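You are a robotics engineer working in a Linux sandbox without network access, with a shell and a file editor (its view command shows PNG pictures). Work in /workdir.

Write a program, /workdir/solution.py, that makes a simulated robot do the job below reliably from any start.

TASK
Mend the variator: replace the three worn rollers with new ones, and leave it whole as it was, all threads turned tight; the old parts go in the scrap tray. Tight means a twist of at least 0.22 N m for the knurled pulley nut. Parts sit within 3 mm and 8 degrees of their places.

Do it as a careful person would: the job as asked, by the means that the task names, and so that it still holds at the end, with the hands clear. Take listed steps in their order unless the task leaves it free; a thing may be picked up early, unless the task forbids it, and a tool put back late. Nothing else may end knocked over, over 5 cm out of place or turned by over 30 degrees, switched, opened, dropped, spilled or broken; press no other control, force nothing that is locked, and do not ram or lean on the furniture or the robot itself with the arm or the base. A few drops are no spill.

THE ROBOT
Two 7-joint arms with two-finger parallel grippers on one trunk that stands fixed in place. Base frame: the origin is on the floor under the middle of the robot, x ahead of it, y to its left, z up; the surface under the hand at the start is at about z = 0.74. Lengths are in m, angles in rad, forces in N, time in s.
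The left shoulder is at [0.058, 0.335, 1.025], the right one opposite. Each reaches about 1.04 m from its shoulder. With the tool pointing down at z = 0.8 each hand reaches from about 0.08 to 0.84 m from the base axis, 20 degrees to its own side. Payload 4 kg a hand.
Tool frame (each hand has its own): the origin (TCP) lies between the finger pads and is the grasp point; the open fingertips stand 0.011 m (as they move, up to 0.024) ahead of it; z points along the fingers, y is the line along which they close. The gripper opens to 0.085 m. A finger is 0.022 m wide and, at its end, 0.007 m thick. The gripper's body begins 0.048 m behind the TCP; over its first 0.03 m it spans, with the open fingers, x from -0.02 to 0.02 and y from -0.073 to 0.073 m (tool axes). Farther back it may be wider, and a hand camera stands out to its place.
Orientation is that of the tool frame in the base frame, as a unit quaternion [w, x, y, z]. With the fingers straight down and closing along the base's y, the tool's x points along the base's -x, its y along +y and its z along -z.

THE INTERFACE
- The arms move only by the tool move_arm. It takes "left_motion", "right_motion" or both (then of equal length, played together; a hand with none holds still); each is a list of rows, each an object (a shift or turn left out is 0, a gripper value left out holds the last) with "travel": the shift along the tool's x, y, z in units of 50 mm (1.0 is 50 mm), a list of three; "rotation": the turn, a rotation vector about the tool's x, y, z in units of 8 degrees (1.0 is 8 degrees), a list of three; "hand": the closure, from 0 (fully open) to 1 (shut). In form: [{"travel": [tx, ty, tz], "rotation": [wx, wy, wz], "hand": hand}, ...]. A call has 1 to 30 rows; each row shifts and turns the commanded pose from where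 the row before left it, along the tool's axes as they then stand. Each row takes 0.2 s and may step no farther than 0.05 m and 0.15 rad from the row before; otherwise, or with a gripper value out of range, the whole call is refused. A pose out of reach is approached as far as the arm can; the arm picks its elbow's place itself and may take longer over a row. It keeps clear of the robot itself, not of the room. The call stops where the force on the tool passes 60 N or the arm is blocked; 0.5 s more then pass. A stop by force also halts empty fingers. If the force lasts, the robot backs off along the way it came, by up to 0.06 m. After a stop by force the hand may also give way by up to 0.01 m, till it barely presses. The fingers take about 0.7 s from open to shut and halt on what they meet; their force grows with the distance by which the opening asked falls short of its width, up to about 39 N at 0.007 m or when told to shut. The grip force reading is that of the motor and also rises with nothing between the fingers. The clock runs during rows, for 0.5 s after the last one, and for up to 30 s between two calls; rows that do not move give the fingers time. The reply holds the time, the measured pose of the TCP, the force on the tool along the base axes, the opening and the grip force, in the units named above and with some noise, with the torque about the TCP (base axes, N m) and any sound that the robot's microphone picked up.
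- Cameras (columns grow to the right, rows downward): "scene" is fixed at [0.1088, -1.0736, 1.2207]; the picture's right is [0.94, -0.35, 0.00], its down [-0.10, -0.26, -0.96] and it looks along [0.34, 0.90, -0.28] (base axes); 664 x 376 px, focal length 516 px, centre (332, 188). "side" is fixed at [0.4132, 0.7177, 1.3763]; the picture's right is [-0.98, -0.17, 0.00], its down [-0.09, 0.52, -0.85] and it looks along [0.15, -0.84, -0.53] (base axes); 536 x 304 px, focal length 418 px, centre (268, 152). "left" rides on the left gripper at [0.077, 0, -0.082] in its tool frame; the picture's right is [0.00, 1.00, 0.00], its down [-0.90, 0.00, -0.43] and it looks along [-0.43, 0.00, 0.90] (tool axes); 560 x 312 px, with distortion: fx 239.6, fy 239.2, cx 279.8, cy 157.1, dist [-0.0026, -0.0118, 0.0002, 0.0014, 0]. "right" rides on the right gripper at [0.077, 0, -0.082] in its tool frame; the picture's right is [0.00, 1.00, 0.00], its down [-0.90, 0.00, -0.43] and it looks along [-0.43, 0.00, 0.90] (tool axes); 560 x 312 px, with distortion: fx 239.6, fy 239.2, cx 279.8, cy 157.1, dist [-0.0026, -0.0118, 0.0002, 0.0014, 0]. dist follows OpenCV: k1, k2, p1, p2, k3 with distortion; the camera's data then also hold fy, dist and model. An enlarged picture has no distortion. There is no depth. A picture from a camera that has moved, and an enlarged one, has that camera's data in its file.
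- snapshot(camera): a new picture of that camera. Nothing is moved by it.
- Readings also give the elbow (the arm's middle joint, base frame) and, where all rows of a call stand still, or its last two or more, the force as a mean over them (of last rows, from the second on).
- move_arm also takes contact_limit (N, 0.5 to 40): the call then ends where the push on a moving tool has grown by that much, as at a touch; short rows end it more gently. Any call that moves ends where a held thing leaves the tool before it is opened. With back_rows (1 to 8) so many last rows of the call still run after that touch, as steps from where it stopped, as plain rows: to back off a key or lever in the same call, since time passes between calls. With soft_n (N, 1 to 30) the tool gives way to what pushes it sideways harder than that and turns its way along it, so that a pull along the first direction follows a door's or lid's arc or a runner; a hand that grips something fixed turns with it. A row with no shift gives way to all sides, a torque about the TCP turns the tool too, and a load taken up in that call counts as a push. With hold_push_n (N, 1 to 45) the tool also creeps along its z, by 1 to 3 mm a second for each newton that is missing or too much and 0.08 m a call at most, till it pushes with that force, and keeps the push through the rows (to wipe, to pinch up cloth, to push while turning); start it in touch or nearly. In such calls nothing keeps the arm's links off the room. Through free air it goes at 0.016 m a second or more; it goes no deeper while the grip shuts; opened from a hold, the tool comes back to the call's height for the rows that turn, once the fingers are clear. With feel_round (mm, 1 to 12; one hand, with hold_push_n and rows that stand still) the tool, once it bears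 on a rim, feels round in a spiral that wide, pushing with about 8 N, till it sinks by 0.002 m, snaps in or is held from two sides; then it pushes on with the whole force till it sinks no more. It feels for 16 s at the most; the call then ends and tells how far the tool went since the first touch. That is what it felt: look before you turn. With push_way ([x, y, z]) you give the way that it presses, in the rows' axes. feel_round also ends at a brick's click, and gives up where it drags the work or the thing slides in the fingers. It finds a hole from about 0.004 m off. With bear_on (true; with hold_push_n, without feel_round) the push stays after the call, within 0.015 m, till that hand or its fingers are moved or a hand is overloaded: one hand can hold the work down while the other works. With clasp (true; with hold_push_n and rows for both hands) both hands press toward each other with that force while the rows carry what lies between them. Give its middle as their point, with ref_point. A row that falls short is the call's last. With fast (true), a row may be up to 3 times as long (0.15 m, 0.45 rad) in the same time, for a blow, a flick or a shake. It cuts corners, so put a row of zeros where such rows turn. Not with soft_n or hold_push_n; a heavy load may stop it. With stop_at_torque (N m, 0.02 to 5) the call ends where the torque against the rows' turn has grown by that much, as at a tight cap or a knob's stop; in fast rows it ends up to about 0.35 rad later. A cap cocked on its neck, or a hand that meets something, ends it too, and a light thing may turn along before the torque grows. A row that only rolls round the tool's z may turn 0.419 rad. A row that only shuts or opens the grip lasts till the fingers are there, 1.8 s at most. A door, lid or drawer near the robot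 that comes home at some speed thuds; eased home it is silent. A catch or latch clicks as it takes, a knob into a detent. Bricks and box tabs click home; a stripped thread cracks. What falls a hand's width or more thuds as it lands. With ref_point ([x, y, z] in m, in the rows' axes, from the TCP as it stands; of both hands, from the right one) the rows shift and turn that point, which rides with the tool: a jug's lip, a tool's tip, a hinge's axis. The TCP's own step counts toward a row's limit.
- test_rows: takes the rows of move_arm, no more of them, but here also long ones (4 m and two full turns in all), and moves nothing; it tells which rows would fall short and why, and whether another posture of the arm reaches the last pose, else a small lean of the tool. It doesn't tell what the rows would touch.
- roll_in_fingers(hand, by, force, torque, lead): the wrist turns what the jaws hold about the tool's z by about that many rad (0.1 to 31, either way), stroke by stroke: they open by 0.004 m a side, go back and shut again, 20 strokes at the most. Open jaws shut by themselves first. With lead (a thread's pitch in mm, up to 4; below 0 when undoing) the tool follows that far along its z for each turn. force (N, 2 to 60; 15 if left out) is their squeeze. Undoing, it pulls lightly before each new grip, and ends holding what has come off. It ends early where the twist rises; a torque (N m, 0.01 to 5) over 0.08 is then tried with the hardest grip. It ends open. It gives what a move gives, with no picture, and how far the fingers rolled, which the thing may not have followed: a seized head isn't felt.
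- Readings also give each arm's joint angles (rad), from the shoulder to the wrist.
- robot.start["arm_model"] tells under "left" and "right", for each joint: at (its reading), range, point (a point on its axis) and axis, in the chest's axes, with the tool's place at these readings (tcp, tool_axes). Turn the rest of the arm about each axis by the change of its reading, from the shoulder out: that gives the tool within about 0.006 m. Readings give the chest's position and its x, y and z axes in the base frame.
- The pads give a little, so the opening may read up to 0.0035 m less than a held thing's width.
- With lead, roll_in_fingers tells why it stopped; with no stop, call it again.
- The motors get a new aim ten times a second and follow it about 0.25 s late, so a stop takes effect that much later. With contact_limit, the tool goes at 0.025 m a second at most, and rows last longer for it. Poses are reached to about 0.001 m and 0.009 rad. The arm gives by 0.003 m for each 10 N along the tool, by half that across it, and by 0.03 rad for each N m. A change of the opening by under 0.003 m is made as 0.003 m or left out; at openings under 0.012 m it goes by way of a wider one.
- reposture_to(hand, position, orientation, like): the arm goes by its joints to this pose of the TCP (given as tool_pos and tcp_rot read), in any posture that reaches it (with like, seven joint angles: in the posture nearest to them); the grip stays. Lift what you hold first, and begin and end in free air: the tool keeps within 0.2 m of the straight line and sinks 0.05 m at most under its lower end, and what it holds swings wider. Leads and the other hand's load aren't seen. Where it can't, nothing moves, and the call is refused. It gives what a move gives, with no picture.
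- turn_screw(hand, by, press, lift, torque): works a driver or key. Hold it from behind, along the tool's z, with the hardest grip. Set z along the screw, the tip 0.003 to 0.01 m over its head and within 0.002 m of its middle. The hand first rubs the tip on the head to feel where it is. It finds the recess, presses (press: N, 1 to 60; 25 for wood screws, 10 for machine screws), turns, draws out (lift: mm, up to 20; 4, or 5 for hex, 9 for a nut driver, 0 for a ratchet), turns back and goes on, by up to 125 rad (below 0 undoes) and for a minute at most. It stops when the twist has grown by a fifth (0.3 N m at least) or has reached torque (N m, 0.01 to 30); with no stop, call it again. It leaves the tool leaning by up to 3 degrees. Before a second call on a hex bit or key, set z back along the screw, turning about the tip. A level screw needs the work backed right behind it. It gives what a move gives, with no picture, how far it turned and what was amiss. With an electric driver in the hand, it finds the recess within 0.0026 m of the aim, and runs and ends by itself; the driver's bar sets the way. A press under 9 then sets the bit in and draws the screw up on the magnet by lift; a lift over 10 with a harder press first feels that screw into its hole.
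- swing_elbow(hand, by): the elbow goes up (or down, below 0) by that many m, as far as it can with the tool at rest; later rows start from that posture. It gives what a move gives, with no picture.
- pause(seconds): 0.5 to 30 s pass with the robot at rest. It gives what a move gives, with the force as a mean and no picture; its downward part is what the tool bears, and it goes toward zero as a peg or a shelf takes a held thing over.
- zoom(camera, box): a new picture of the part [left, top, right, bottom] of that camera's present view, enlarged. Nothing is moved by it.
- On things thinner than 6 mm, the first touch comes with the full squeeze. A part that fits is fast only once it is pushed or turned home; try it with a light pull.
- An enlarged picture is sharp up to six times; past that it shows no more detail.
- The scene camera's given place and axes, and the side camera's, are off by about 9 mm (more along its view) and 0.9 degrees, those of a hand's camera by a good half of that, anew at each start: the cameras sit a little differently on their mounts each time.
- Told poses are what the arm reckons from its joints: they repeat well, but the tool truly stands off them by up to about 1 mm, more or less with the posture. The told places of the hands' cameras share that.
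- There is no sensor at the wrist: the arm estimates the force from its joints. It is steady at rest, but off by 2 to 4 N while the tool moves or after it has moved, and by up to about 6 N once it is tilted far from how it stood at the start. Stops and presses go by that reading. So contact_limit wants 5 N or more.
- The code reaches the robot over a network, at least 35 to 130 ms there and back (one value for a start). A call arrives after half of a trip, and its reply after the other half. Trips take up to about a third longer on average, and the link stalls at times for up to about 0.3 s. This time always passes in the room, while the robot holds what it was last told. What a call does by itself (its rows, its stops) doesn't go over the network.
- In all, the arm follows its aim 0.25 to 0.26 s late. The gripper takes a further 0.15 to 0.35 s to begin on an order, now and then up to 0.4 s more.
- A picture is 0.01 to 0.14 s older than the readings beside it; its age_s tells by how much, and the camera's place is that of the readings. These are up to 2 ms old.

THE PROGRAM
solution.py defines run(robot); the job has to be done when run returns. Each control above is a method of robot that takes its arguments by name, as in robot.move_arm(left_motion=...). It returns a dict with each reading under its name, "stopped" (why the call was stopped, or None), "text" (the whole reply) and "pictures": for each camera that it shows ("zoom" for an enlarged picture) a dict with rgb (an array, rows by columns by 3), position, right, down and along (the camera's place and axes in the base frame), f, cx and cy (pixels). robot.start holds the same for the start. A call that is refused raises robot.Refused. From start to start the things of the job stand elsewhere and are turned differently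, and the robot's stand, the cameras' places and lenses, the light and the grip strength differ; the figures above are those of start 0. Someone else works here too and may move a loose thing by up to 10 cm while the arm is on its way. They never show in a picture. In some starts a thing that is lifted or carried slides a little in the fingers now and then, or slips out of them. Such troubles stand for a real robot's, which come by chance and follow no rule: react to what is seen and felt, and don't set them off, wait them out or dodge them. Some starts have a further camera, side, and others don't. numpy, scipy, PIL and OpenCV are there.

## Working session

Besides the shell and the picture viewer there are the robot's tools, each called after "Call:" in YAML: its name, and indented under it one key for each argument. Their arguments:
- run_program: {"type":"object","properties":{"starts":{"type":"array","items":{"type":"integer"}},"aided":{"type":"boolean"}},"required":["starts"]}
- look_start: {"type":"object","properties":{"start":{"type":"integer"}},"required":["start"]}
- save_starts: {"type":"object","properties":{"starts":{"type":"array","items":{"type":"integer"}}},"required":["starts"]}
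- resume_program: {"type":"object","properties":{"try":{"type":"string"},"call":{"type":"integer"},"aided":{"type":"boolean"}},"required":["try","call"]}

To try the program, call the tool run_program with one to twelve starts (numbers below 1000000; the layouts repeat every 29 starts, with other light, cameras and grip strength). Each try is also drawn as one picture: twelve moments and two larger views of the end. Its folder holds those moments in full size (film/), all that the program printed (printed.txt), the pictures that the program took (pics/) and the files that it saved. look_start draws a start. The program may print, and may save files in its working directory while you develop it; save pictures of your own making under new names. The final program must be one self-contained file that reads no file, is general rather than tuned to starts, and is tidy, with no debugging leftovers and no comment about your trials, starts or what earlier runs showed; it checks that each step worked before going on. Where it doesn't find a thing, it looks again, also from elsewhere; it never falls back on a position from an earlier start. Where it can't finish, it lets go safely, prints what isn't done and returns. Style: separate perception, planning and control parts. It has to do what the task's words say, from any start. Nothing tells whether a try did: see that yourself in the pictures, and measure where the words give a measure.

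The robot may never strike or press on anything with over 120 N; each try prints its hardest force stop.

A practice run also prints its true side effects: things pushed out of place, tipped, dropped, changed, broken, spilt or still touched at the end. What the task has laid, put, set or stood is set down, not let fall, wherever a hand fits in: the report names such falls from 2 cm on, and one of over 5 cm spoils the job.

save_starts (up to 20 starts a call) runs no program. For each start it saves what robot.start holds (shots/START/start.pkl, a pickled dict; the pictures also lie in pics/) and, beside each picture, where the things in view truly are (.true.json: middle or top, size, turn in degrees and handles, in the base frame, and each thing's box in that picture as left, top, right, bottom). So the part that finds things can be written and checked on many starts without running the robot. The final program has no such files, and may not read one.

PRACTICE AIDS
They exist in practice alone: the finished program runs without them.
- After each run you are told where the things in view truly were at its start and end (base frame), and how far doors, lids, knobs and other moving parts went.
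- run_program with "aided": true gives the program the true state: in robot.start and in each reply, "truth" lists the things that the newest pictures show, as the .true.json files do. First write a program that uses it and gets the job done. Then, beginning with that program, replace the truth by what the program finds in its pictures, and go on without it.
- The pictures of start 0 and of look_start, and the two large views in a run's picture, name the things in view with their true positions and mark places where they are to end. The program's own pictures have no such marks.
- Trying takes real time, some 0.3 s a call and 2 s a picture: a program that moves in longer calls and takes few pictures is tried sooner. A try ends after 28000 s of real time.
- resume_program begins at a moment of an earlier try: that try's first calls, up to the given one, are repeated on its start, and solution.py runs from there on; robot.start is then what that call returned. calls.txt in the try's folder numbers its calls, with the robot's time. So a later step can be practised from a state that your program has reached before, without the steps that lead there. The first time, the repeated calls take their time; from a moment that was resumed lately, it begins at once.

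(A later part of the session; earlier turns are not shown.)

```bash
cd /workdir && sed -n 420,815p src/b_percep.py
```

```text
    def misfit(step):
        pose = guess.nudged(step[:6], axes)
        return np.concatenate([((view.project(pose(corners)) @ directions.T).max(0) - extent) * view.pixel_size(guess.p)
                               + step[6] for (view, _), extent in zip(sightings, extents)])

    step = solve(misfit, [*spread, 0.0004], 0.003, 4)
    step = solve(misfit, [*spread, 0.0004], 0.0006, 4, start=step)
    return guess.nudged(step[:6], axes), np.sqrt(np.mean(misfit(step) ** 2))


def lying(point, yaw):
    """The pose of a roller whose axis lies level, along yaw."""
    return Pose(point, rotation(yaw * UP) @ rotation([0, np.pi / 2, 0]))


def fit_tray(view, bench_z):
    """The tray's pose if the picture shows all of it, else None."""
    for blob in blobs(ndimage.binary_closing(view.colour("tray"), iterations=2), 300):
        middle = view.on_level(blob.mean(0), bench_z + TRAY_TOP / 2)
        if middle is None or not 0.004 < len(blob) * view.pixel_size(middle) ** 2 < 0.02:
            continue
        pose, misfit = min((fit_silhouette([(view, blob)], TRAY_SOLID.corners(-0.001),
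                                           Pose.upright([*middle[:2], bench_z], yaw), [0.05, 0.05, 0, 0, 0, 1])
                            for yaw in np.arange(4) * np.pi / 4), key=lambda fit: fit[1])
        if misfit < 0.003:
            return pose
    return None


def slot_contents(views, variator):
    """What each channel of the open variator holds: a kind of roller, or None."""
    contents = []
    for angle in SLOT_ANGLES:
        back = [[SLOT_AT + ROLLER_R * np.sin(a), y, SLOT_Z + ROLLER_R * np.cos(a)]
                for a in np.linspace(-0.7, 0.7, 7) for y in np.linspace(-0.005, 0.005, 5)]
        points = (variator @ Pose.upright([0, 0, 0], angle))(back)
        seen = sum(view.read(~view.hidden, points).sum() for view in views)
        share = {kind: sum(view.read(view.colour(kind), points).sum() for view in views) / max(seen, 1)
                 for kind in ("sound roller", "new roller", "worn roller")}
        kind = max(share, key=share.get)
        contents.append(kind if share[kind] > 0.5 else None)
    return contents


# ---- Any part: on the bench and in the fingers -----------------------------------------


def flat_yaws(kind):
    return np.radians(np.arange(-60, 60, 3)) if kind == "plate" else [0.0]


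def leans(most, step, spacing):
    """Turns that lean z to all sides, in rings that far apart and with that spacing round each ring."""
    return [rotation(lean * heading(angle)) for lean in np.arange(0, most + 0.01, step)
            for angle in np.linspace(0, 2 * np.pi, 1 + round(2 * np.pi * np.sin(lean) / spacing), endpoint=False)]


def match_plate(views, point, reach, heights):
    """The pose of the plate, however it leans, within reach of the point and at about these heights; or None."""
    view, poses = views[0], []
    rough = [match_outline(view, PLATE_RINGS, Pose(point, lean), reach, depths=-heights)
             for lean in leans(0.95, 0.19, 0.37) if lean[:, 2] @ unit(view.camera.p - point) > 0.5]
    for pose, _ in sorted(rough, key=lambda match: -match[1])[:10]:
        pose = fit_outline([view], PLATE_RINGS, pose, [0.01, 0.01, 0.01, 0.15, 0.15, 0])
        pose, _ = match_outline(view, PLATE_OUTLINE, pose, 0.003, flat_yaws("plate"))
        for seen_in in ([view], views):
            pose = fit_outline(seen_in, PLATE_OUTLINE, pose, [0.005, 0.005, 0.005, 0.05, 0.05, 0.05])
        poses.append(pose)
    poses = [pose for pose in poses if pose.R[:, 2] @ unit(view.camera.p - pose.p) > 0.4]
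    pose = max(poses, key=lambda p: agreement(views, PLATE_OUTLINE, p), default=None)
    return pose if pose and agreement(views, PLATE_OUTLINE, pose) > 0.55 else None


def spot_plate(view, mask, level):
    """The pose of the plate if it lies at about that level within the mask, else None."""
    for blob in blobs(ndimage.binary_opening(view.colour("plate") & mask, iterations=3), 40):
        point = view.on_level(blob.mean(0), level)
        if point is not None and 0.002 < len(blob) * view.pixel_size(point) ** 2 < 0.025:
            pose = match_plate([view], point, 0.05, np.array([0, 0.025]))
            if pose is not None:
                return pose
    return None


def crossing(views, points):
    """Where the cameras' sight lines through their points come nearest together, and by how much they miss."""
    across = [np.eye(3) - np.outer(*[unit(point - view.camera.p)] * 2) for view, point in zip(views, points)]
    middle = np.linalg.solve(sum(across) + 1e-3 * np.eye(3),
                             sum(a @ point for a, point in zip(across, points)) + 1e-3 * np.mean(points, 0))
    return middle, max(np.linalg.norm(a @ (point - middle)) for a, point in zip(across, points))


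def match_drum(views, kind, point, reach, bench_z):
    """The pose of a roller or the nut, any way up, with its middle within reach of the point; or None."""
    outline, rough = DRUM_OUTLINES[kind], []
    (radius, _, half), centre = outline.solid.half, outline.solid.pose
    for lean in leans(np.pi / 2, 0.39, 0.39):
        matches = [match_outline(view, outline, Pose(point, lean) @ centre.inverse(), reach) for view in views]
        middle, miss = crossing(views, [pose(centre.p) for pose, _ in matches])
        rough.append((sum(score for _, score in matches) - 100 * miss, Pose(middle, lean) @ centre.inverse()))
    pose = max((fit_outline(views, outline, pose, [0.004, 0.004, 0.004, 0.2, 0.2, 0.2])
                for _, pose in sorted(rough, key=lambda match: -match[0])[:6]),
               key=lambda pose: agreement(views, outline, pose))
    middle, standing = pose(centre.p), pose.tilt < 0.8
    if agreement(views, outline, pose) < 0.6 or drum_colour(views, Part(kind, pose)) < 0.45:
        return None
    level = (Pose([*middle[:2], bench_z + half]) if standing
             else lying([*middle[:2], bench_z + radius], bearing(pose.R[:, 2])))
    if abs(level.p[2] - middle[2]) < 0.0035 and abs(level.tilt - pose.tilt) < 0.15:
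        return fit_outline(views, outline, level @ centre.inverse(), [0.003, 0.003, 0, 0, 0, 0.1 * (not standing)])
    return pose @ centre @ Pose(R=FINGERS_DOWN if pose.R[2, 2] < 0 else None) @ centre.inverse()


def drum_colour(views, part):
    """The share of a roller's or the nut's place that has its colour."""
    places = [view.cover(part.solids, -0.001) & ~view.hidden for view in views]
    return sum(view.stuff(part.kind)[place].sum() for view, place in zip(views, places)) / (1 + np.sum(places))


def spot_drum(views, kind, points, bench_z):
    """The pose of a roller or the nut whose middle is near one of the points, or None."""
    shares = []
    for view in views:
        blur = 0.45 * SIZE[kind] / view.pixel_size(points.mean(0))
        shares.append(view.read(cv2.GaussianBlur(view.stuff(kind).astype(np.float32), (0, 0), blur), points))
    share = np.prod(shares, axis=0) ** (1 / len(views))
    for _ in range(4):
        point = points[np.argmax(share)]
        pose = match_drum(views, kind, point, 0.011, bench_z) if share.max() > 0.25 else None
        if pose is not None:
            return pose
        share[apart(points, point) < 0.012] = 0
    return None


def locate_flat(part, views):
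    """The pose of the nut or the plate if it lies level near its last place, else None."""
    outline, poses = FLAT_OUTLINES[part.kind], []
    for view in views:
        pose, _ = match_outline(view, outline, Pose.upright(part.pose.p, part.pose.yaw), 0.02, flat_yaws(part.kind))
        pose = Pose.upright(view.on_level(view.project(pose.p), part.pose.p[2]), pose.yaw)
        poses.append(fit_outline(views, outline, pose, [0.003, 0.003, 0.002, 0, 0, 0.05 * (part.kind == "plate")]))
    pose = max(poses, key=lambda p: agreement(views, outline, p))
    return pose if agreement(views, outline, pose) > 0.7 else None


def locate(part, views, bench_z):
    """The pose of a loose part near its last place, or None."""
    pose = locate_flat(part, views) if part.kind in FLAT_OUTLINES else None
    if part.kind == "plate":
        return pose or match_plate(views, part.pose.p, 0.025, np.linspace(-0.024, 0.024, 5))
    return pose or match_drum(views, part.kind, part.middle, 0.018, bench_z)


def locate_again(part, view):
    """The pose of a part that should not have moved, or None if it has."""
    flat = part.kind == "plate" or part.kind == "nut" and part.pose.tilt < 0.01
    outline = (FLAT_OUTLINES if flat else DRUM_OUTLINES)[part.kind]
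    start, _ = match_outline(view, outline, part.pose, 0.0025)
    turn = 0.03 * (part.kind == "plate" or part.pose.tilt > 0.5)
    pose = fit_outline([view], outline, part.pose, [0.002, 0.002, 0, 0, 0, turn], start, view.tool.R)
    return pose if agreement([view], outline, pose) > 0.5 else None


def looks_free(view, ground, point, radius):
    """Whether the disc round the point is bench, or tray, as far as it is in sight. Deep shadow tells nothing."""
    points = point + np.array([r * radius * heading(a) for r in (0.3, 0.65, 1) for a in np.arange(24) * np.pi / 12])
    other = ~view.hidden & ~view.colour(ground) & (np.hypot(view.red, view.blue) > 0.075 + 0.1 * (view.light < -0.5))
    return view.read(other, points).sum() < 10


def turn_between(part, pose):
    return rotation_vector(pose.R @ part.pose.R.T)[2]


def locate_held(held, view):
    """The pose of a held part in the tool frame, or None. It can slide and swing only between the pads."""
    guess = view.tool @ held.pose
    if held.kind in FLAT_OUTLINES:
        outline, axes, poses = FLAT_OUTLINES[held.kind], view.tool.R, []
        yaws = np.linspace(-0.33, 0.33, 31) if held.kind == "plate" else [0.0]
        for swing in (0, -0.12, 0.12):
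            start, _ = match_outline(view, outline, guess.nudged(np.array([0, 0, 0, 0, swing, 0]), axes), 0.008, yaws,
                                     np.linspace(-0.006, 0.006, 5))
            start = start.shifted(-axes[:, 1] * view.tool.local(start.p)[1])
            spread = [0.004, 0.0005, 0.004, 0.003, 0.03, 0.02 * (held.kind == "plate")]
            poses.append(fit_outline([view], outline, start, spread, axes=axes))
        pose = max(poses, key=lambda p: agreement([view], outline, p) - 0.3 * p.tilt)
        return view.tool.inverse() @ pose if agreement([view], outline, pose) > 0.5 else None
    pixels = silhouette(view, Part(held.kind, guess))
    if pixels is None:
        return None
    pose, _ = fit_silhouette([(view, pixels)], ROLLER_SOLID.corners(), guess, [0.002, 0, 0.002, 0, 0, 0], view.tool.R,
                             np.array([[0.0, 1.0], [0.0, -1.0]]))
    return view.tool.inverse() @ pose


# ---- The scene: what the pictures so far have shown ------------------------------------

class Scene:
    """Where things are on the bench. Every wide view brings it up to date."""

    CELL = 0.004

    def __init__(self):
        self.bench_z = BENCH_Z
        self.variator = None
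        self.fitted = ["plate", "nut"]
        self.channels = None
        self.tray = None
        self.leaflet = None
        self.parts = []
        self.shunned = []               # places where setting something down went wrong
        self.refuted = []               # places where a near look did not find what a wide one had
        x, y = np.meshgrid(np.arange(0.1, 1.1, self.CELL), np.arange(-0.8, 0.8, self.CELL), indexing="ij")
        self.cells = np.stack([x, y, np.full_like(x, BENCH_Z)], -1)
        self.bare = np.zeros(x.shape, bool)
        self.seen = np.zeros(x.shape, bool)
        self.cradles = np.zeros(x.shape, bool)
        self.to_cradles = self.distance_map(self.cradles)

    def seat(self, kind):
        """Where the plate or the nut belongs."""
        return self.variator.shifted((BOSS_TOP if kind == "plate" else NUT_SEAT) * UP)

    def slot(self, index):
        """Where a roller belongs."""
        angle = self.variator.yaw + SLOT_ANGLES[index]
        return lying(self.variator.p + SLOT_AT * heading(angle) + SLOT_Z * UP, angle + np.pi / 2)

    def outline(self):
        return [OPEN_OUTLINE, COVERED_OUTLINE, WHOLE_OUTLINE][len(self.fitted)]

    def loose(self, kind):
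        return [part for part in self.parts if part.kind == kind]

    def in_tray(self, point):
        return self.tray is not None and bool((abs(self.tray.local(point)[:2]) < TRAY_HALF).all())

    def perched(self, part):
        """Whether the part lies on the variator or leans on it."""
        return part.middle[2] > self.bench_z + 0.026 and apart(part.middle, self.variator.p) < RIM_R + SIZE[part.kind]

    def variator_solids(self):
        if self.variator is None:
            return []
        rollers = [ROLLER_SOLID.at(self.slot(i)) for i in range(6)
                   if not self.fitted and (self.channels is None or self.channels[i])]
        return placed(VARIATOR_SOLIDS, self.variator) + rollers + [
            solid for kind in self.fitted for solid in Part(kind, self.seat(kind)).solids]

    def solids(self, but=None):
        return (self.variator_solids() + (placed(TRAY_WALLS, self.tray) if self.tray else [])
                + ([self.leaflet] if self.leaflet else [])
                + [solid for part in self.parts if part is not but for solid in part.solids])

    def screens(self, part):
        """The solids that rise over a part and so can hide it."""
        return [solid for solid in self.solids(part)
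                if solid is not self.leaflet and solid.corners()[:, 2].max() > part.middle[2] + 0.006]

    def distance_map(self, mask):
        """A function that gives the horizontal distance of points from the cells of the mask."""
        distance = ndimage.distance_transform_edt(~mask) * self.CELL if mask.any() else np.ones(mask.shape)

        def at(points):
            index = (np.atleast_2d(points)[:, :2] - self.cells[0, 0, :2]) / self.CELL
            return ndimage.map_coordinates(distance, index.T, order=1, mode="nearest")
        return at

    def unseen(self, point):
        """Whether some of the open bench round the point has not been in view."""
        cells = self.cells[~self.seen & (apart(self.cells, point) < 0.055)]
        for solid in self.variator_solids()[:1] + ([self.leaflet] if self.leaflet else []):
            cells = cells[solid.gap(cells) > 0.012]
        return len(cells) * self.CELL ** 2 > 0.0006

    def note(self, view, missing):
        """Takes in a wide view. Parts that it does not know yet are looked for only if their kind is missing."""
        self.note_leaflet(view)
        self.tray = fit_tray(view, self.bench_z) or self.tray
        tall = self.variator_solids() + ([self.leaflet] if self.leaflet else [])
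        open_view = ~view.hidden & ~view.cover(tall, 0.002)
        self.note_bench(view, open_view)
        pose = spot_plate(view, open_view, self.bench_z) if "plate" in missing else None
        self.add("plate", [pose] if pose else [])
        for kind in ("new roller", "worn roller", "nut"):
            self.note_drums(view, open_view, kind, kind in missing)

    def add(self, kind, poses):
        self.parts += [Part(kind, pose) for pose in poses
                       if pose.p[0] > 0.2 and not any(apart(pose.p, point) < 0.012 for point in self.refuted)]

    def note_fallen(self, views, kind):
        """Looks for a lost part on top of the variator, where it may even have fallen into its place."""
        if kind == "plate":
            pose = match_plate(views, self.variator(BOSS_TOP * UP), 0.085, np.linspace(-0.045, 0.03, 6))
        else:
            side = np.arange(-RIM_R, RIM_R, 0.0015)
            points = np.array(list(product(side, side, np.arange(0.06, 0.115 if kind == "nut" else 0.088, 0.002))))
            for view in views:
                view.hide([ROLLER_SOLID.at(self.slot(i)) for i, held in enumerate(self.channels or []) if held == kind])
            pose = spot_drum(views, kind, self.variator(points[apart(points, [0, 0]) < RIM_R]), self.bench_z)
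        if pose is not None and not self.note_in_place(Part(kind, pose)):
            self.parts.append(Part(kind, pose))

    def note_in_place(self, part):
        """Notes it, and says so, if the part sits where it belongs."""
        if part.kind in FLAT_OUTLINES:
            offset = self.seat(part.kind).local(part.pose.p)
            there = apart(offset, [0, 0]) < 0.003 and offset[2] < 0.002 + THREAD_LENGTH * (part.kind == "nut")
            self.fitted += [part.kind] * bool(there)
            return there
        index = min(range(6), key=lambda i: apart(part.middle, self.slot(i).p))
        offset = self.slot(index).inverse() @ part.pose
        there = np.linalg.norm(offset.p) < 0.004 and offset.tilt < 0.2
        self.channels[index] = part.kind if there else self.channels[index]
        return there

    def note_bench(self, view, open_view):
        seen = view.read(open_view, self.cells) & self.steep(view, self.cells)
        self.bare[seen] = view.read(ndimage.binary_closing(view.colour("bench"), border_value=1), self.cells[seen])
        self.cradles[seen] = view.read(view.colour("cradle"), self.cells[seen] + 0.005 * UP)
        self.cradles = ndimage.binary_opening(self.cradles, np.ones((3, 3)))
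        self.to_cradles = self.distance_map(self.cradles)
        self.seen |= seen

    def note_leaflet(self, view):
        """Finds the lower edge of the leaflet beyond the variator and takes it for a slanting wall."""
        if self.leaflet is not None:
            return
        paper, bench = view.colour("paper"), view.colour("bench")
        ahead, along = np.meshgrid(np.arange(0.09, 0.4, 0.002), np.arange(-0.35, 0.35, 0.005), indexing="ij")
        strips, best = np.stack([ahead, along, 0 * ahead], -1), 0.15
        for yaw in np.radians(np.arange(-30, 30.1, 1.5)):
            frame = Pose.upright(self.variator.p, yaw)
            length = (view.read(bench, frame(strips))[:-4] & view.read(paper, frame(strips))[4:]).sum(1) * 0.005
            length = ndimage.uniform_filter1d(length, 3)
            if length.max() > best:
                best = length.max()
                edge = Pose(frame([ahead[np.argmax(length) + 2, 0], 0, 0]),
                            frame.R @ rotation([0, np.pi / 2 - LEAFLET_SLOPE, 0]))
                self.leaflet = Solid.box([0, -0.5, 0], [0.3, 0.5, 0.33]).at(edge)

    def note_drums(self, view, open_view, kind, missing):
        """Moves, adds and drops rollers of a kind, or the nut, as far as the view shows their places."""
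        mask = view.colour(kind)
        if kind == "worn roller":
            tray = [TRAY_SOLID.at(self.tray)] if self.tray else []
            others = self.variator_solids()[1:] + [s for part in self.parts if part.kind != kind for s in part.solids]
            mask = mask | view.colour("core") & ~view.cover(tray) | view.colour("scrap") & view.cover(tray, -0.006)
            free = ~view.cover(others, 0.003) & ~ndimage.binary_dilation(view.colour("foot"), iterations=2)
            mask = ndimage.binary_fill_holes(mask & free) & free
        found = [point for blob in blobs(ndimage.binary_fill_holes(ndimage.binary_opening(mask)), 12)
                 for point in self.drums_in(view, blob, kind)]
        for part in self.loose(kind):
            distances = [apart(point, part.middle) for point in found]
            in_view = view.read(open_view, part.points).all() and self.steep(view, part.middle)
            if distances and min(distances) < 0.016:
                point = found.pop(int(np.argmin(distances)))
                if min(distances) > 0.006 and in_view:
                    part.pose = part.pose.shifted(point - part.middle)
            elif in_view:
                self.parts.remove(part)
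                missing = True
        if missing:
            self.add(kind, [Pose(point - PART_SOLIDS[kind][0].pose.p) for point in found if self.steep(view, point)])

    @staticmethod
    def steep(view, points):
        """Whether the camera looks down on the points steeply enough to place them."""
        sight = points - view.camera.p
        return apart(sight, [0, 0]) < -1.3 * sight[..., 2]

    def drums_in(self, view, blob, kind):
        """The middles of the rollers, or of the nut, that a patch of their colour can be."""
        level = self.bench_z + (NUT_TOP / 2 if kind == "nut" else ROLLER_R)
        point = view.on_level(blob.mean(0), level)
        if point is None or apart(view.on_level(blob.mean(0), self.bench_z + SLOT_Z), self.variator.p) < RIM_R:
            return []
        scale = view.pixel_size(point)
        area = len(blob) * scale ** 3 / np.linalg.norm(point - view.camera.p) * view.f
        printed = self.leaflet is not None and self.leaflet.gap([point])[0] < 0
        along, across = np.linalg.svd(blob - blob.mean(0), full_matrices=False)[2]
        if printed or not 1.2e-4 < area < 1.8e-3 or np.ptp(blob @ along) * scale > 0.08 \
                or np.std(blob @ across) * scale < 0.0026:
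            return []
        if kind == "nut":
            return [point] * int(area > 2.5e-4)
        if kind == "worn roller" and not self.in_tray(point):
            ring = point + 0.026 * np.array([heading(a) for a in np.arange(24) * np.pi / 12])
            if sum(view.read(view.colour(name), ring).mean() for name in ("bench", "tray", "cradle", "foot")) < 0.5:
                return []
        pieces = np.array_split(blob[np.argsort(blob @ along)], max(1, round(area / 4.9e-4)))
        return [view.on_level(piece.mean(0), level) for piece in pieces]
```

```bash
cd /workdir && cat src/d_control.py; sed -n 1,260p src/e_job.py
```

```text
# ======================================================================================
# Control: moving, gripping and looking with one hand
# ======================================================================================

BRISK, LADEN, CAREFUL, CREEP = 0.04, 0.025, 0.008, 0.0015       # lengths of a row
TOUCH = 7.0
USUAL_POSTURE = [0.0, 0.35, -0.4, 1.45, 0.15, 1.45]              # all joints but the last


def row(shift=(0, 0, 0), turn=(0, 0, 0)):
    """A row for move_arm, from metres and radians in tool axes."""
    return {"travel": np.divide(shift, 0.05).tolist(), "rotation": np.divide(turn, np.radians(8)).tolist()}


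class Hand:
    """One arm with its gripper and its camera. held is the part in the fingers, placed in the tool frame."""

    def __init__(self, robot, side, scene):
        self.robot, self.side, self.readings = robot, side, robot.start
        model = robot.start["arm_model"][side]
        self.roll_sense = np.sign(np.dot(model["axis"][6], model["tool_axes"][2]))
        self.eye = Eye(robot.start["pictures"][side], self.told)
        self.reach = Reach(model, Pose(robot.start["chest position"], np.array(robot.start["chest axes"]).T))
        self.plan = Planner(scene, self.reach, self.eye)
        self.held = None
        self.held_width = 0.0
        self.lost_at = None

    @property
    def told(self):
        w, x, y, z = self.readings[self.side + "_tcp_rot"]
        return Pose(self.readings[self.side + "_tool_pos"], Rotation.from_quat([x, y, z, w]).as_matrix())

    @property
    def tool(self):
        return self.told @ self.eye.fingers

    @property
    def opening(self):
        return self.readings[self.side + "_grip_width"]

    @property
    def joints(self):
        return self.readings[self.side + "_joint angles"]

    @property
    def twist(self):
        return np.pi - self.roll_sense * self.joints[6]

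    def send(self, rows, **options):
        """One call to the arm. Gives the reason if it was stopped."""
        self.readings = self.robot.move_arm(**{self.side + "_motion": rows}, **options)
        stopped = self.readings["stopped"]
        if self.held and stopped:
            self.readings = self.robot.pause(seconds=0.5)
        if self.held and self.opening < self.held_width - 0.006:
            kind, self.held, self.lost_at = self.held.kind, None, self.tool.p
            raise Trouble(f"the {kind} slipped out of the fingers")
        return stopped

    def play(self, poses, **options):
        """Runs through the poses. Tells whether a touch that was asked for ended the move."""
        for first in range(0, len(poses), 30):
            chunk = poses[first:first + 30]
            for _ in range(2):
                told = [self.told] + [pose @ self.eye.fingers.inverse() for pose in chunk]
                steps = [before.inverse() @ pose for before, pose in zip(told, told[1:])]
                stopped = self.send([row(step.p, rotation_vector(step.R)) for step in steps], **options)
                miss = self.tool.inverse() @ chunk[-1]
                if "contact_limit" in options and (stopped or np.linalg.norm(miss.p) > 0.005):
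                    return True
                there = np.linalg.norm(miss.p) < 0.005 and np.linalg.norm(rotation_vector(miss.R)) < 0.02
                if stopped or there or np.linalg.norm(miss.p) > 0.02:
                    break
                chunk = line(self.tool, chunk[-1], CAREFUL)
            if stopped or not there:
                raise Trouble(f"the {self.side} arm did not get there ({stopped or 'out of reach'})")
        return False

    def travel(self, goal):
        """Goes to the goal over everything that is in the way."""
        self.play(self.plan.route(self.tool, self.twist, goal, self.opening, self.held, LADEN if self.held else BRISK))

    def straighten(self):
        """Brings the arm into its usual posture, with the elbow up, if it has left it."""
        if abs(self.joints[0]) > 1.6 or abs(self.twist - self.reach.twist(self.tool)) > 0.5:
            self.slide(self.reach.raised(self.tool, BENCH_Z + 0.28), BRISK)
            self.readings = self.robot.reposture_to(
                hand=self.side, position=self.told.p.tolist(), orientation=self.readings[self.side + "_tcp_rot"],
                like=[*USUAL_POSTURE, self.joints[6]])

    def slide(self, goal, step=CAREFUL):
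        self.play(line(self.tool, goal, step) + [goal])

    def back_off(self, distance=HOVER):
        self.slide(self.tool.shifted(-distance * self.tool.R[:, 2]))

    def arrive(self, goal, within=0.0005):
        """Comes down on the goal exactly. The joints stick, so a correction takes a new run-up."""
        behind = goal.shifted(-0.006 * goal.R[:, 2])
        for _ in range(2):
            self.play(line(self.tool, behind, CAREFUL) + [behind] + line(behind, goal, 0.003))
            if np.linalg.norm(goal.local(self.tool.p)[:2]) < within:
                break

    def touch(self, goal, step=CREEP):
        """Creeps toward the goal till it is there or bears on something. A first stop is tried once more."""
        way = unit(goal.p - self.tool.p)
        for _ in range(4):
            before = self.tool
            rest = before.shifted(way * ((goal.p - before.p) @ way))
            if not self.play(line(before, rest, step), contact_limit=TOUCH):
                return False
            if np.linalg.norm(self.tool.p - before.p) < 0.001:
                break
        return True

    def feel_in(self):
        """Presses the held part on the edge that it has landed on, and circles till it sinks."""
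        self.send([row()] * 3, hold_push_n=8, feel_round=4)

    def pull(self):
        """Pulls lightly and steadily on the held part. Tells whether it gives."""
        before = self.tool
        self.send([row()] * 8, hold_push_n=6, push_way=[0, 0, -1])
        return before.local(self.tool.p)[2] < -0.004

    def press_and_turn(self, angle):
        self.send([row(turn=np.sign(angle) * 0.01 * UP)] * round(abs(angle) / 0.01), hold_push_n=6, soft_n=5)

    def open(self, opening):
        self.held = None
        if abs(opening - self.opening) > 0.001:
            self.send([{"hand": max(0.0, 1 - opening / FULL_OPENING)}, {}])

    def let_go(self):
        """Lowers the held part onto whatever is below, and leaves it there."""
        self.touch(Pose([*self.tool.p[:2], BENCH_Z], self.tool.R), 0.004)
        self.open(self.opening + 0.009)
        self.back_off()

    def close_in(self, grasp, part):
        """Goes down round the part and grips it."""
        self.arrive(grasp.tool @ Pose(-0.025 * UP))
        self.touch(grasp.tool, 0.003)
        if np.linalg.norm(self.tool.p - grasp.tool.p) > 0.003:
            raise Trouble(f"the fingers met something over the {part.kind}")
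        self.grip(part, grasp.width)

    def grip(self, part, width):
        """Shuts the fingers on the part, which must have that width."""
        self.send([{"hand": 1.0}, {}, {}])
        if abs(self.opening - width) > 0.005:
            self.open(width + 0.006)
            raise Trouble(f"the fingers missed the {part.kind}")
        self.held, self.held_width = Part(part.kind, self.tool.inverse() @ part.pose), self.opening

    def spin(self, angle, torque):
        """Turns the nut on its thread with the fingers. Gives the reason if it ended early."""
        self.readings = self.robot.roll_in_fingers(hand=self.side, by=angle, force=25, torque=torque,
                                                   lead=float(np.sign(angle) * THREAD_PITCH * 1000))
        return self.readings["stopped"] or ""

    def look(self, point=None, radius=None, at_load=False):
        """A view of everything, or an enlarged one of the ball round a point."""
        box = [0, 0, *self.eye.size.tolist()] if point is None else self.eye.box_round(self.tool, point, radius)
        self.readings = {**self.readings, **self.robot.zoom(camera=self.side, box=box)}
        view = View(self.readings["pictures"]["zoom"], self.eye, self.told.p, self.opening)
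        if self.held and not at_load:
            view.hide(placed(self.held.solids, view.tool), 0.004)
        return view

# ======================================================================================
# The job
# ======================================================================================

LOOSENING_TORQUE, RUNNING_TORQUE, TIGHTENING_TORQUE = 1.0, 0.2, 0.4
LOOK_DISTANCE, SURVEY_DISTANCE = 0.19, 0.34
COUNTS = {"plate": 1, "nut": 1, "new roller": 3, "worn roller": 3}
MOST_FAILURES, MOST_STEPS = 8, 150

PLATE_SWEEPS = (0.02, 0.03, 0.05, 0.07, 0.09)                     # past the posts, till the slides find them
ROLLER_NUDGES = (0, 0.0008, -0.0008, 0.0016, -0.0016)             # across a channel, till the roller finds it


class Job:
    """The steps of the repair. One hand, the nearer, does the work; the other fetches what is out of its reach."""

    def __init__(self, robot):
        self.robot = robot
        self.scene = Scene()
        self.hands = [Hand(robot, side, self.scene) for side in ("left", "right")]
        self.hand, self.helper = self.hands
        self.surveyed = self.channels_checked = self.tray_checked = self.tight = False
        self.misfit = None              # the held part, if it has to be set down and gripped anew
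        self.nut_seat_z = None
        self.last_trouble_at = None
        self.unseen_at = None           # where a measured part did not show from over it; it may be hidden from there

    # ---- What to do next

    @property
    def renewed(self):
        return self.scene.channels is not None and self.scene.channels.count("new roller") == 3

    def missing(self):
        """The kinds of which a part is not accounted for."""
        scene = self.scene
        known = ([part.kind for part in scene.parts + [hand.held for hand in self.hands] if part]
                 + scene.fitted + (scene.channels or ["worn roller"] * 3))
        return [kind for kind, count in COUNTS.items() if known.count(kind) < count]

    def next_step(self):
        """The step that the state of things calls for, with its arguments; None when the job is done."""
        scene, hand = self.scene, self.hand
        strays = [part for part in scene.parts
                  if scene.perched(part) or part.kind == "worn roller" and not scene.in_tray(part.pose.p)]
        if not hand.eye.calibrated:
            return self.find_variator,
        if self.helper.held:
            return self.put_aside, self.helper
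        if hand.held:
            return self.step_with(hand.held)
        if not self.surveyed:
            return self.survey,
        if self.missing():
            return self.find_missing,
        if strays:
            return self.take_loose, strays[0]
        if not scene.fitted and not self.channels_checked:
            return self.look_in_channels,
        if not self.renewed:
            if scene.fitted:
                return (self.take_off_nut if "nut" in scene.fitted else self.take_off_plate),
            if "worn roller" in scene.channels:
                return self.take_out_roller, scene.channels.index("worn roller")
            return self.take_new_roller, scene.channels.index(None)
        for kind in ("plate", "nut"):
            if kind not in scene.fitted:
                return self.take_loose, scene.loose(kind)[0]
        if not self.tight:
            return self.tighten_nut,
        return None if self.tray_checked else (self.look_in_tray,)

    def step_with(self, held):
        scene = self.scene
        if held.kind == "worn roller":
            return self.put_in_tray,
        if held is not self.misfit:
            if held.kind == "new roller" and not scene.fitted and None in scene.channels:
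                return self.seat_roller, scene.channels.index(None)
            if held.kind == "plate" and self.renewed:
                return self.seat_plate,
            if held.kind == "nut" and self.renewed and scene.fitted:
                return self.start_nut,
        return self.put_aside, self.hand

    def run(self):
        """Works till the job is done or the same step keeps failing. Gives what went wrong, if it is not done."""
        failures = Counter()
        for _ in range(MOST_STEPS):
            step = self.next_step()
            if step is None:
                return None
            try:
                step[0](*step[1:])
            except (Trouble, self.robot.Refused) as trouble:
                failures[step[0]] += 1
                if failures[step[0]] >= MOST_FAILURES:
                    return str(trouble)
                self.recover()
        return "the work does not come to an end"

    def recover(self):
        """After a step went wrong: gets the hands clear, and doubts what may have changed."""
        for hand in self.hands:
            with suppress(Trouble, self.robot.Refused):
                if hand.lost_at is not None:
                    self.last_trouble_at, hand.lost_at, self.channels_checked = hand.lost_at, None, False
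                if hand.plan.room([hand.tool], hand.opening, hand.held) < 0.015:
                    hand.back_off()
                if not hand.held:
                    hand.open(max(hand.opening, 0.03))
                    hand.straighten()
                if hand is self.helper and not hand.held:
                    self.rest(hand)

    def withdraw(self):
        """Sets down whatever is still held and takes both hands away."""
        for hand in self.hands:
            with suppress(Trouble, self.robot.Refused):
                if hand.held:
                    self.put_aside(hand)
            with suppress(Trouble, self.robot.Refused):
                if hand.held:
                    hand.let_go()
            with suppress(Trouble, self.robot.Refused):
                self.rest(hand)

    def undone(self):
        """What is left of the job, in words."""
        scene = self.scene
        scrapped = sum(scene.in_tray(part.pose.p) for part in scene.loose("worn roller"))
        return [words for words, done in (("the new rollers are not all in", self.renewed),
                                          ("the worn rollers are not all in the tray", scrapped >= 3),
                                          ("the ramp plate is off", "plate" in scene.fitted),
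                                          ("the nut is not tight", self.tight)) if not done]

    # ---- Finding things

    def find_variator(self):
        scene = self.scene
        for hand in self.hands:
            hand.straighten()
        for shift in ([0, 0, 0], [0.1, 0, 0], [0, 0.12, 0], [-0.15, 0, 0.03]):
            sightings = []
            for hand, sign in zip(self.hands, (1, -1)):
                if any(shift):
                    hand.slide(hand.reach.raised(hand.tool.shifted(np.multiply(shift, [1, sign, 1])), 0), BRISK)
                view = hand.look()
                sightings.append((*spot_variator(view), view))
            scene.variator, score, view = max(sightings, key=lambda sighting: sighting[1])
            if score > 0.3:
                scene.note_leaflet(view)
                self.hand, self.helper = sorted(self.hands, key=lambda h: apart(h.reach.shoulder, scene.variator.p))
                self.rest(self.helper)
                scene.variator = self.calibrate(self.hand)
                return
        raise Trouble("the variator is not in sight")

    def rest(self, hand):
        """Takes a hand up and out of the way, to its own side."""
        side = np.sign(hand.reach.shoulder[1])
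        point = hand.reach.shoulder + [0.4, side * 0.14, 0]
        if np.linalg.norm(hand.tool.p - point) > 0.02:
            hand.travel(Pose(point, attitude(hand.reach.facing(point, np.clip(hand.twist, 1.2, 2 * np.pi - 1.2)))))

    def calibrate(self, hand):
        """Looks at the variator from several sides to learn how the camera sits. Gives the variator's pose."""
        scene, views, sightings = self.scene, [], []
        guess, twists = scene.variator, np.linspace(1.1, 2 * np.pi - 1.1, 3)[::1 if hand.twist < np.pi else -1]
        hand.open(FULL_OPENING)
        for distance, stands, tilts in ((0.3, twists[:2], (0.35, 0.5, 0.7)), (LOOK_DISTANCE, twists[::-1], TILTS)):
            for pose in hand.plan.viewpoints(guess(BOSS_TOP * UP), distance, stands, hand.opening, None, tilts, 0.06):
                hand.travel(pose)
                views.append(hand.look(guess(0.05 * UP), 0.105))
                sightings.append(sight_variator(views[-1], scene.outline(), guess))
                guess = Pose.upright([*sightings[-1].p[:2], BENCH_Z], sightings[-1].yaw)
        if len(views) < 3:
            raise Trouble("the variator cannot be seen from enough sides")
        pose, share = calibrate(views, scene.outline(), sightings)
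        if share < 0.4:
            raise Trouble("the variator does not look as it should")
        hand.open(0.045)
        fingers = sight_fingers(hand.look(hand.tool([0, 0, 0.01]), 0.026))
        if fingers is None:
            raise Trouble("the camera does not show the fingertips")
        hand.eye.fingers, hand.eye.calibrated = fingers, True
        return pose

    def inspect(self, hand, point, distance=LOOK_DISTANCE):
        """Brings the camera over the point and notes what it shows."""
        pose = hand.plan.viewpoint(point, distance, hand.twist, hand.opening, hand.held)
        if pose is None:
            raise Trouble("a place cannot be looked at")
        hand.travel(pose)
        self.scene.note(hand.look(), self.missing())

    def search(self, near, found, thorough=0.0):
        """Looks over the bench outward from a point, at least as far as thorough, till found() says so."""
        scene, hand = self.scene, self.hand
        scene.seen[:] = False
        x, y = np.meshgrid(np.arange(0.3, 0.86, 0.08), np.arange(-0.48, 0.5, 0.08))
        points = np.stack([x.ravel(), y.ravel(), np.full(x.size, scene.bench_z)], 1)
        for point in sorted(points, key=lambda p: apart(p, near)):
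            if found() and apart(point, near) > thorough:
                break
            if (scene.unseen(point) and abs(point[1] - hand.reach.shoulder[1]) < 0.72
                    and hand.plan.viewpoint(point, SURVEY_DISTANCE, np.pi, hand.opening)):
                with suppress(Trouble):
                    self.inspect(hand, point, SURVEY_DISTANCE)
        return found()

    def survey(self):
        scene = self.scene
        scene.bench_z, scene.leaflet = scene.variator.p[2], None
        if not self.search(scene.variator.p, lambda: scene.tray and not self.missing(), 0.24):
            raise Trouble("the tray and three new rollers are not all in sight")
        self.surveyed = True

    def find_missing(self):
        """Looks on top of the variator if the missing part can have fallen there, and else searches the bench."""
        scene, kind = self.scene, self.missing()[0]
        if len(scene.fitted) == (kind == "nut") and (kind in WIDTH or scene.channels):
            scene.note_fallen(self.two_views(self.hand, scene.variator(BOSS_TOP * UP), 0.06 + SIZE[kind], 0.07), kind)
        near = scene.variator.p if self.last_trouble_at is None else self.last_trouble_at
        if kind in self.missing() and not self.search(near, lambda: kind not in self.missing()):
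            scene.refuted.clear()
            raise Trouble(f"a {kind} cannot be found")

    def two_views(self, hand, point, radius, depth=0.035):
        """Enlarged views of a point from two sides, or from one if there is no other."""
        views, pose = [], None
        for turn in (0, 1.7):
            twist = hand.twist + np.copysign(turn, np.pi - hand.twist)
            pose = hand.plan.viewpoint(point, LOOK_DISTANCE, twist, hand.opening, hand.held, depth, pose)
            if pose is not None:
                hand.travel(pose)
                views.append(hand.look(point, radius))
        if not views:
            raise Trouble("a place cannot be looked at")
        return views

    def measure(self, hand, part):
        """Finds exactly how a loose part lies. One that is not found is forgotten."""
        scene = self.scene
        self.last_trouble_at = part.pose.p
        hand.open(WIDTH.get(part.kind, 2 * ROLLER_HALF) + 0.013)
        with suppress(Trouble):
            self.inspect(hand, part.middle)
            if part in scene.parts:
                views = self.two_views(hand, part.middle, SIZE[part.kind] + 0.02)
                for view in views:
                    view.hide(scene.screens(part))
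                pose = locate(part, views, scene.bench_z)
                if pose is not None:
                    part.pose = pose
                    return
                scene.refuted.append(part.pose.p)
        self.forget(part)
        raise Trouble(f"the {part.kind} is not where it was")
```

```bash
cd /workdir && sed -n 260,559p src/e_job.py
```

```text
    def forget(self, part):
        self.scene.parts = [other for other in self.scene.parts if other is not part]

    def sight_in(self, point, radius):
        """The variator's pose as the camera shows it from here: the arm's errors differ from place to place."""
        scene = self.scene
        view = self.hand.look(point, radius)
        pose = fit_outline([view], scene.outline(), scene.variator, [0.001, 0.001, 0, 0, 0, 0.002])
        if agreement([view], scene.outline(), pose) < 0.4:
            raise Trouble("the variator does not look as it should")
        return pose

    # ---- Taking and putting

    def take(self, hand, part, grasp):
        """Picks a loose part up, after a last look from over it."""
        if part.kind == "nut" and part.pose.R[:, 2] @ grasp.tool.R[:, 2] > 0:
            part.pose = part.pose @ Pose(NUT_TOP * UP, FINGERS_DOWN)
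        hand.open(grasp.opening)
        hand.travel(grasp.hover)
        view = hand.look(part.middle, SIZE[part.kind] + 0.012)
        view.hide(self.scene.screens(part))
        pose = locate_again(part, view)
        if pose is None and (self.unseen_at is None or apart(self.unseen_at, part.middle) > 0.002):
            self.unseen_at = part.middle
            raise Trouble(f"the {part.kind} has been moved")
        pose = pose or part.pose
        shift = Pose.upright(pose.p, turn_between(part, pose)) @ Pose(-part.pose.p)
        part.pose, tool = shift @ part.pose, shift @ grasp.tool
        hand.close_in(Grasp(tool, grasp.opening, grasp.width), part)
        self.channels_checked &= not self.scene.perched(part)
        self.forget(part)
        hand.slide(hand.tool.shifted(0.03 * UP))

    def fetch(self, part, proper_grasp):
        """Picks a part up with the grasp that its next step needs, or else in any way."""
        hand = self.hand
        if hand.plan.viewpoint(part.middle, LOOK_DISTANCE, np.pi, hand.opening):
            self.measure(hand, part)
            grasp = proper_grasp(part)
            if grasp:
                self.take(hand, part, grasp)
                return
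        self.take_anyhow(part)

    def take_anyhow(self, part):
        """Picks a part up in any way, with whichever hand reaches it, to be set down elsewhere."""
        hand, grasp = self.hand, self.hand.plan.any_grasp(part)
        other = self.helper.plan.any_grasp(part)
        if other and (grasp is None or other.tool.tilt < grasp.tool.tilt - 0.5):
            hand = self.helper
            self.rest(self.hand)
            if not hand.eye.calibrated:
                self.calibrate(hand)
            self.measure(hand, part)
            grasp = hand.plan.any_grasp(part)
        if grasp is None:
            self.forget(part)
            self.scene.refuted.append(part.pose.p)
            raise Trouble(f"the {part.kind} cannot be gripped")
        self.take(hand, part, grasp)
        self.misfit = hand.held

    def take_loose(self, part):
        """Picks up the nut or the plate, or a roller that has come to lie where it must not stay."""
        self.fetch(part, self.hand.plan.top_grasp if part.kind in WIDTH else lambda _: None)

    def check_hold(self, hand):
        """Looks at how the part sits in the fingers."""
        held = hand.held
        pose = locate_held(held, hand.look(hand.tool(held.pose.p), SIZE[held.kind] + 0.008, at_load=True))
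        if pose is None:
            self.misfit = held
        else:
            held.pose = pose

    def put_down(self, hand, pose, ground):
        """Sets the held part down at a tool pose, if that place still looks and feels free."""
        held, rest = hand.held, pose @ hand.held.pose
        hand.travel(pose.shifted(HOVER * UP))
        floor = np.array([*rest.p[:2], self.scene.bench_z + TRAY_FLOOR * (ground == "tray")])
        if looks_free(hand.look(), ground, floor, SIZE[held.kind] + 0.004):
            self.check_hold(hand)
            pose = Pose(rest.p - pose.R @ held.pose.p, pose.R)
            hand.slide(pose.shifted(0.03 * UP))
            hand.touch(pose.shifted(-0.003 * UP), 0.0025)
        if hand.tool.p[2] > pose.p[2] + 0.012:
            self.scene.shunned.append(floor)
            self.inspect(hand, floor, SURVEY_DISTANCE)
            raise Trouble(f"the place for the {held.kind} is not free")
        self.scene.parts.append(Part(held.kind, Pose.upright([*rest.p[:2], floor[2]], rest.yaw) if held.kind in WIDTH
                                     else Pose(rest.p, hand.tool.R @ held.pose.R)))
        hand.open(hand.opening + 0.009)
        hand.back_off()

    def put_aside(self, hand):
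        self.put_down(hand, hand.plan.free_spot(hand.held, hand.tool, hand.opening + 0.009, self.hand.reach), "bench")
        if hand is self.helper:
            self.rest(hand)

    def put_in_tray(self):
        hand = self.hand
        self.put_down(hand, hand.plan.tray_spot(hand.held, hand.tool, hand.opening + 0.009), "tray")
        self.look_in_tray()

    def look_in_tray(self):
        self.inspect(self.hand, self.scene.tray.p, 0.24)
        self.tray_checked = self.tight

    def refuse(self):
        """Gives up putting the held part in as it is gripped now."""
        self.misfit, self.channels_checked = self.hand.held, False
        raise Trouble(f"the {self.misfit.kind} does not go in")

    # ---- Nut and plate

    def over_axis(self, kind):
        """The grasp on the seated nut or plate."""
        seat = self.scene.seat(kind)
        return flat_grasp(Part(kind, seat), self.hand.reach.facing(seat.p))

    def hover_over(self, kind):
        """Brings the open hand over the nut or the plate on the shaft. Gives that part as it sits."""
        hand, scene = self.hand, self.scene
        grasp, seat = self.over_axis(kind), scene.seat(kind)
        hand.open(grasp.opening)
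        hand.travel(grasp.hover)
        pose = on_axis(hand.look(seat.p, SIZE[kind] + 0.018), kind, seat)
        if pose is None:
            scene.fitted.remove(kind)
            raise Trouble(f"the {kind} is not on the shaft")
        return Part(kind, pose)

    def take_off_nut(self):
        hand, scene = self.hand, self.scene
        if self.nut_seat_z is None:
            hand.travel(self.over_axis("nut").hover)
            scene.variator = self.sight_in(scene.seat("plate").p, 0.075)
            self.nut_seat_z = self.hover_over("nut").pose.p[2]
        for _ in range(8):
            nut = self.hover_over("nut")
            turns_left = (self.nut_seat_z + THREAD_LENGTH - nut.pose.p[2]) / THREAD_PITCH
            hand.arrive(flat_grasp(nut, hand.reach.facing(nut.pose.p)).tool)
            if turns_left < 1 and self.lift_nut():
                return
            if "come off" in hand.spin(-18, LOOSENING_TORQUE if turns_left > 4 else RUNNING_TORQUE) and self.lift_nut():
                return
            hand.back_off(0.02)
        raise Trouble("the nut does not come off")

    def lift_nut(self):
        """Grips the nut between the fingers and pulls lightly. Tells whether it came away."""
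        hand, scene = self.hand, self.scene
        grip = self.over_axis("nut")
        pose = on_axis(hand.look(scene.seat("nut")(0.012 * UP), 0.035), "nut", scene.seat("nut"))
        hand.grip(Part("nut", pose or scene.seat("nut").shifted((hand.tool.p - grip.tool.p) * UP)), grip.width)
        scene.fitted.remove("nut")
        if not hand.pull() or hand.touch(hand.tool.shifted(0.01 * UP), 0.004):
            scene.fitted.append("nut")
            hand.open(grip.opening)
        return hand.held is not None

    def take_off_plate(self):
        hand, scene = self.hand, self.scene
        plate = self.hover_over("plate")
        hand.close_in(flat_grasp(plate, hand.reach.facing(plate.pose.p)), plate)
        scene.fitted.remove("plate")
        self.channels_checked = False
        if hand.touch(hand.tool.shifted(0.04 * UP), 0.004):
            scene.fitted.append("plate")
            hand.open(self.over_axis("plate").opening)
            raise Trouble("the plate sticks")

    def lower_on_shaft(self, rise, entry, shoulder):
        """Lowers the held part from entry toward a rise over its seat, past the edge that holds it over shoulder.

        Gives the tool's pose with the part at that rise.
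        """
        hand, held = self.hand, self.hand.held
        seat = self.scene.seat(held.kind)
        period = 2 * np.pi / 3 if held.kind == "plate" else 1e-6

        def goal_near(tool):
            yaw = (tool @ held.pose).yaw
            return Pose.upright(seat(rise * UP), yaw + wrapped(seat.yaw - yaw, period)) @ held.pose.inverse()

        hand.travel(goal_near(self.over_axis(held.kind).tool).shifted((HOVER - rise) * UP))
        self.check_hold(hand)
        if held is self.misfit or held.pose.tilt > 0.15:
            self.refuse()
        goal = goal_near(hand.tool)
        hand.arrive(goal.shifted(entry * UP))
        hand.touch(goal.shifted(-0.002 * UP))
        for _ in range(3):
            if hand.tool.p[2] < goal.p[2] + shoulder:
                return goal
            hand.feel_in()
        self.refuse()

    def seat_plate(self):
        hand, scene = self.hand, self.scene
        goal = self.lower_on_shaft(0, 0.034, 0.012)
        for sweep in PLATE_SWEEPS:
            if hand.tool.p[2] > goal.p[2] + 0.003:
                self.check_hold(hand)
                askew = wrapped((hand.tool @ hand.held.pose).yaw - scene.variator.yaw, POST_ANGLES[1])
                hand.press_and_turn(askew + np.copysign(sweep, askew))
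        if hand.tool.p[2] > goal.p[2] + 0.003:
            self.refuse()
        hand.open(self.over_axis("plate").opening)
        scene.fitted.append("plate")
        hand.back_off()
        plate = self.hover_over("plate")
        if plate.pose.p[2] > scene.seat("plate").p[2] + 0.002:
            scene.fitted.remove("plate")
            scene.parts.append(plate)
            raise Trouble("the plate is not down on its seat")

    def start_nut(self):
        self.lower_on_shaft(THREAD_LENGTH, 0.008, 0.002)
        self.hand.open(self.over_axis("nut").opening)
        self.scene.fitted.append("nut")
        self.hand.back_off(0.02)

    def tighten_nut(self):
        hand, twisted = self.hand, False
        for _ in range(9):
            nut = self.hover_over("nut")
            if twisted and nut.pose.p[2] < self.nut_seat_z + 0.0008:
                self.tight = True
                return
            hand.arrive(flat_grasp(nut, hand.reach.facing(nut.pose.p)).tool)
            twisted = "torque" in hand.spin(18, TIGHTENING_TORQUE)
            hand.back_off(0.02)
        raise Trouble("the nut does not run down tight")

    # ---- Rollers

    def look_in_channels(self):
        """Checks what the channels hold. At first sight, what is not yellow is worn."""
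        scene = self.scene
        seen = slot_contents(self.two_views(self.hand, scene.variator(SLOT_Z * UP), 0.07, 0.07), scene.variator)
        if seen.count("sound roller") != 3:
            raise Trouble("the channels do not look as they should")
        before = scene.channels or ["sound roller" if now == "sound roller" else "worn roller" for now in seen]
        scene.channels = [None if was == "new roller" != now else was for now, was in zip(seen, before)]
        self.channels_checked = True

    def over_channel(self, index):
        """Brings the hand over a channel. Gives the roller's place there, as seen from here, and the grasp."""
        hand, scene = self.hand, self.scene
        hand.travel(hand.plan.slot_grasp(scene.slot(index)).hover)
        slot = self.sight_in(scene.slot(index).p, 0.045) @ scene.variator.inverse() @ scene.slot(index)
        return slot, hand.plan.slot_grasp(slot)

    def take_out_roller(self, index):
        hand, scene = self.hand, self.scene
        hand.open(hand.plan.slot_grasp(scene.slot(index)).opening)
        slot, grasp = self.over_channel(index)
        hand.close_in(grasp, Part("worn roller", slot))
        scene.channels[index] = None
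        hand.slide(hand.tool.shifted(HOVER * UP))

    def take_new_roller(self, index):
        hand, scene = self.hand, self.scene
        offset = hand.plan.slot_grasp(scene.slot(index)).tool.local(scene.slot(index).p)[0]
        nearest = min(scene.loose("new roller"), key=lambda part: apart(part.pose.p, hand.reach.shoulder))
        self.fetch(nearest, lambda roller: hand.plan.ends_grasp(roller, offset))

    def seat_roller(self, index):
        hand, scene = self.hand, self.scene
        slot, grasp = self.over_channel(index)
        self.check_hold(hand)
        slid = hand.held.pose.p - grasp.tool.local(slot.p)
        crosswise = hand.opening > 2 * ROLLER_HALF + 0.002
        if hand.held is self.misfit or crosswise or abs(slid[0]) > 0.0018 or not -0.004 < slid[2] < 0.006:
            self.misfit = hand.held
            return
        goal = grasp.tool @ Pose(-slid)
        for nudge in ROLLER_NUDGES:
            aim = goal @ Pose([0, nudge, 0])
            hand.arrive(aim.shifted(0.013 * UP))
            hand.touch(aim.shifted(-0.002 * UP))
            if hand.tool.p[2] < goal.p[2] + 0.004:
                break
        else:
            self.refuse()
        hand.open(grasp.opening)
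        scene.channels[index] = "new roller"
        self.channels_checked = not self.renewed
        hand.back_off()


def run(robot):
    job = Job(robot)
    trouble = job.run()
    job.withdraw()
    if trouble:
        print(f"Not done: {'; '.join(job.undone())}. Reason: {trouble}.")
```

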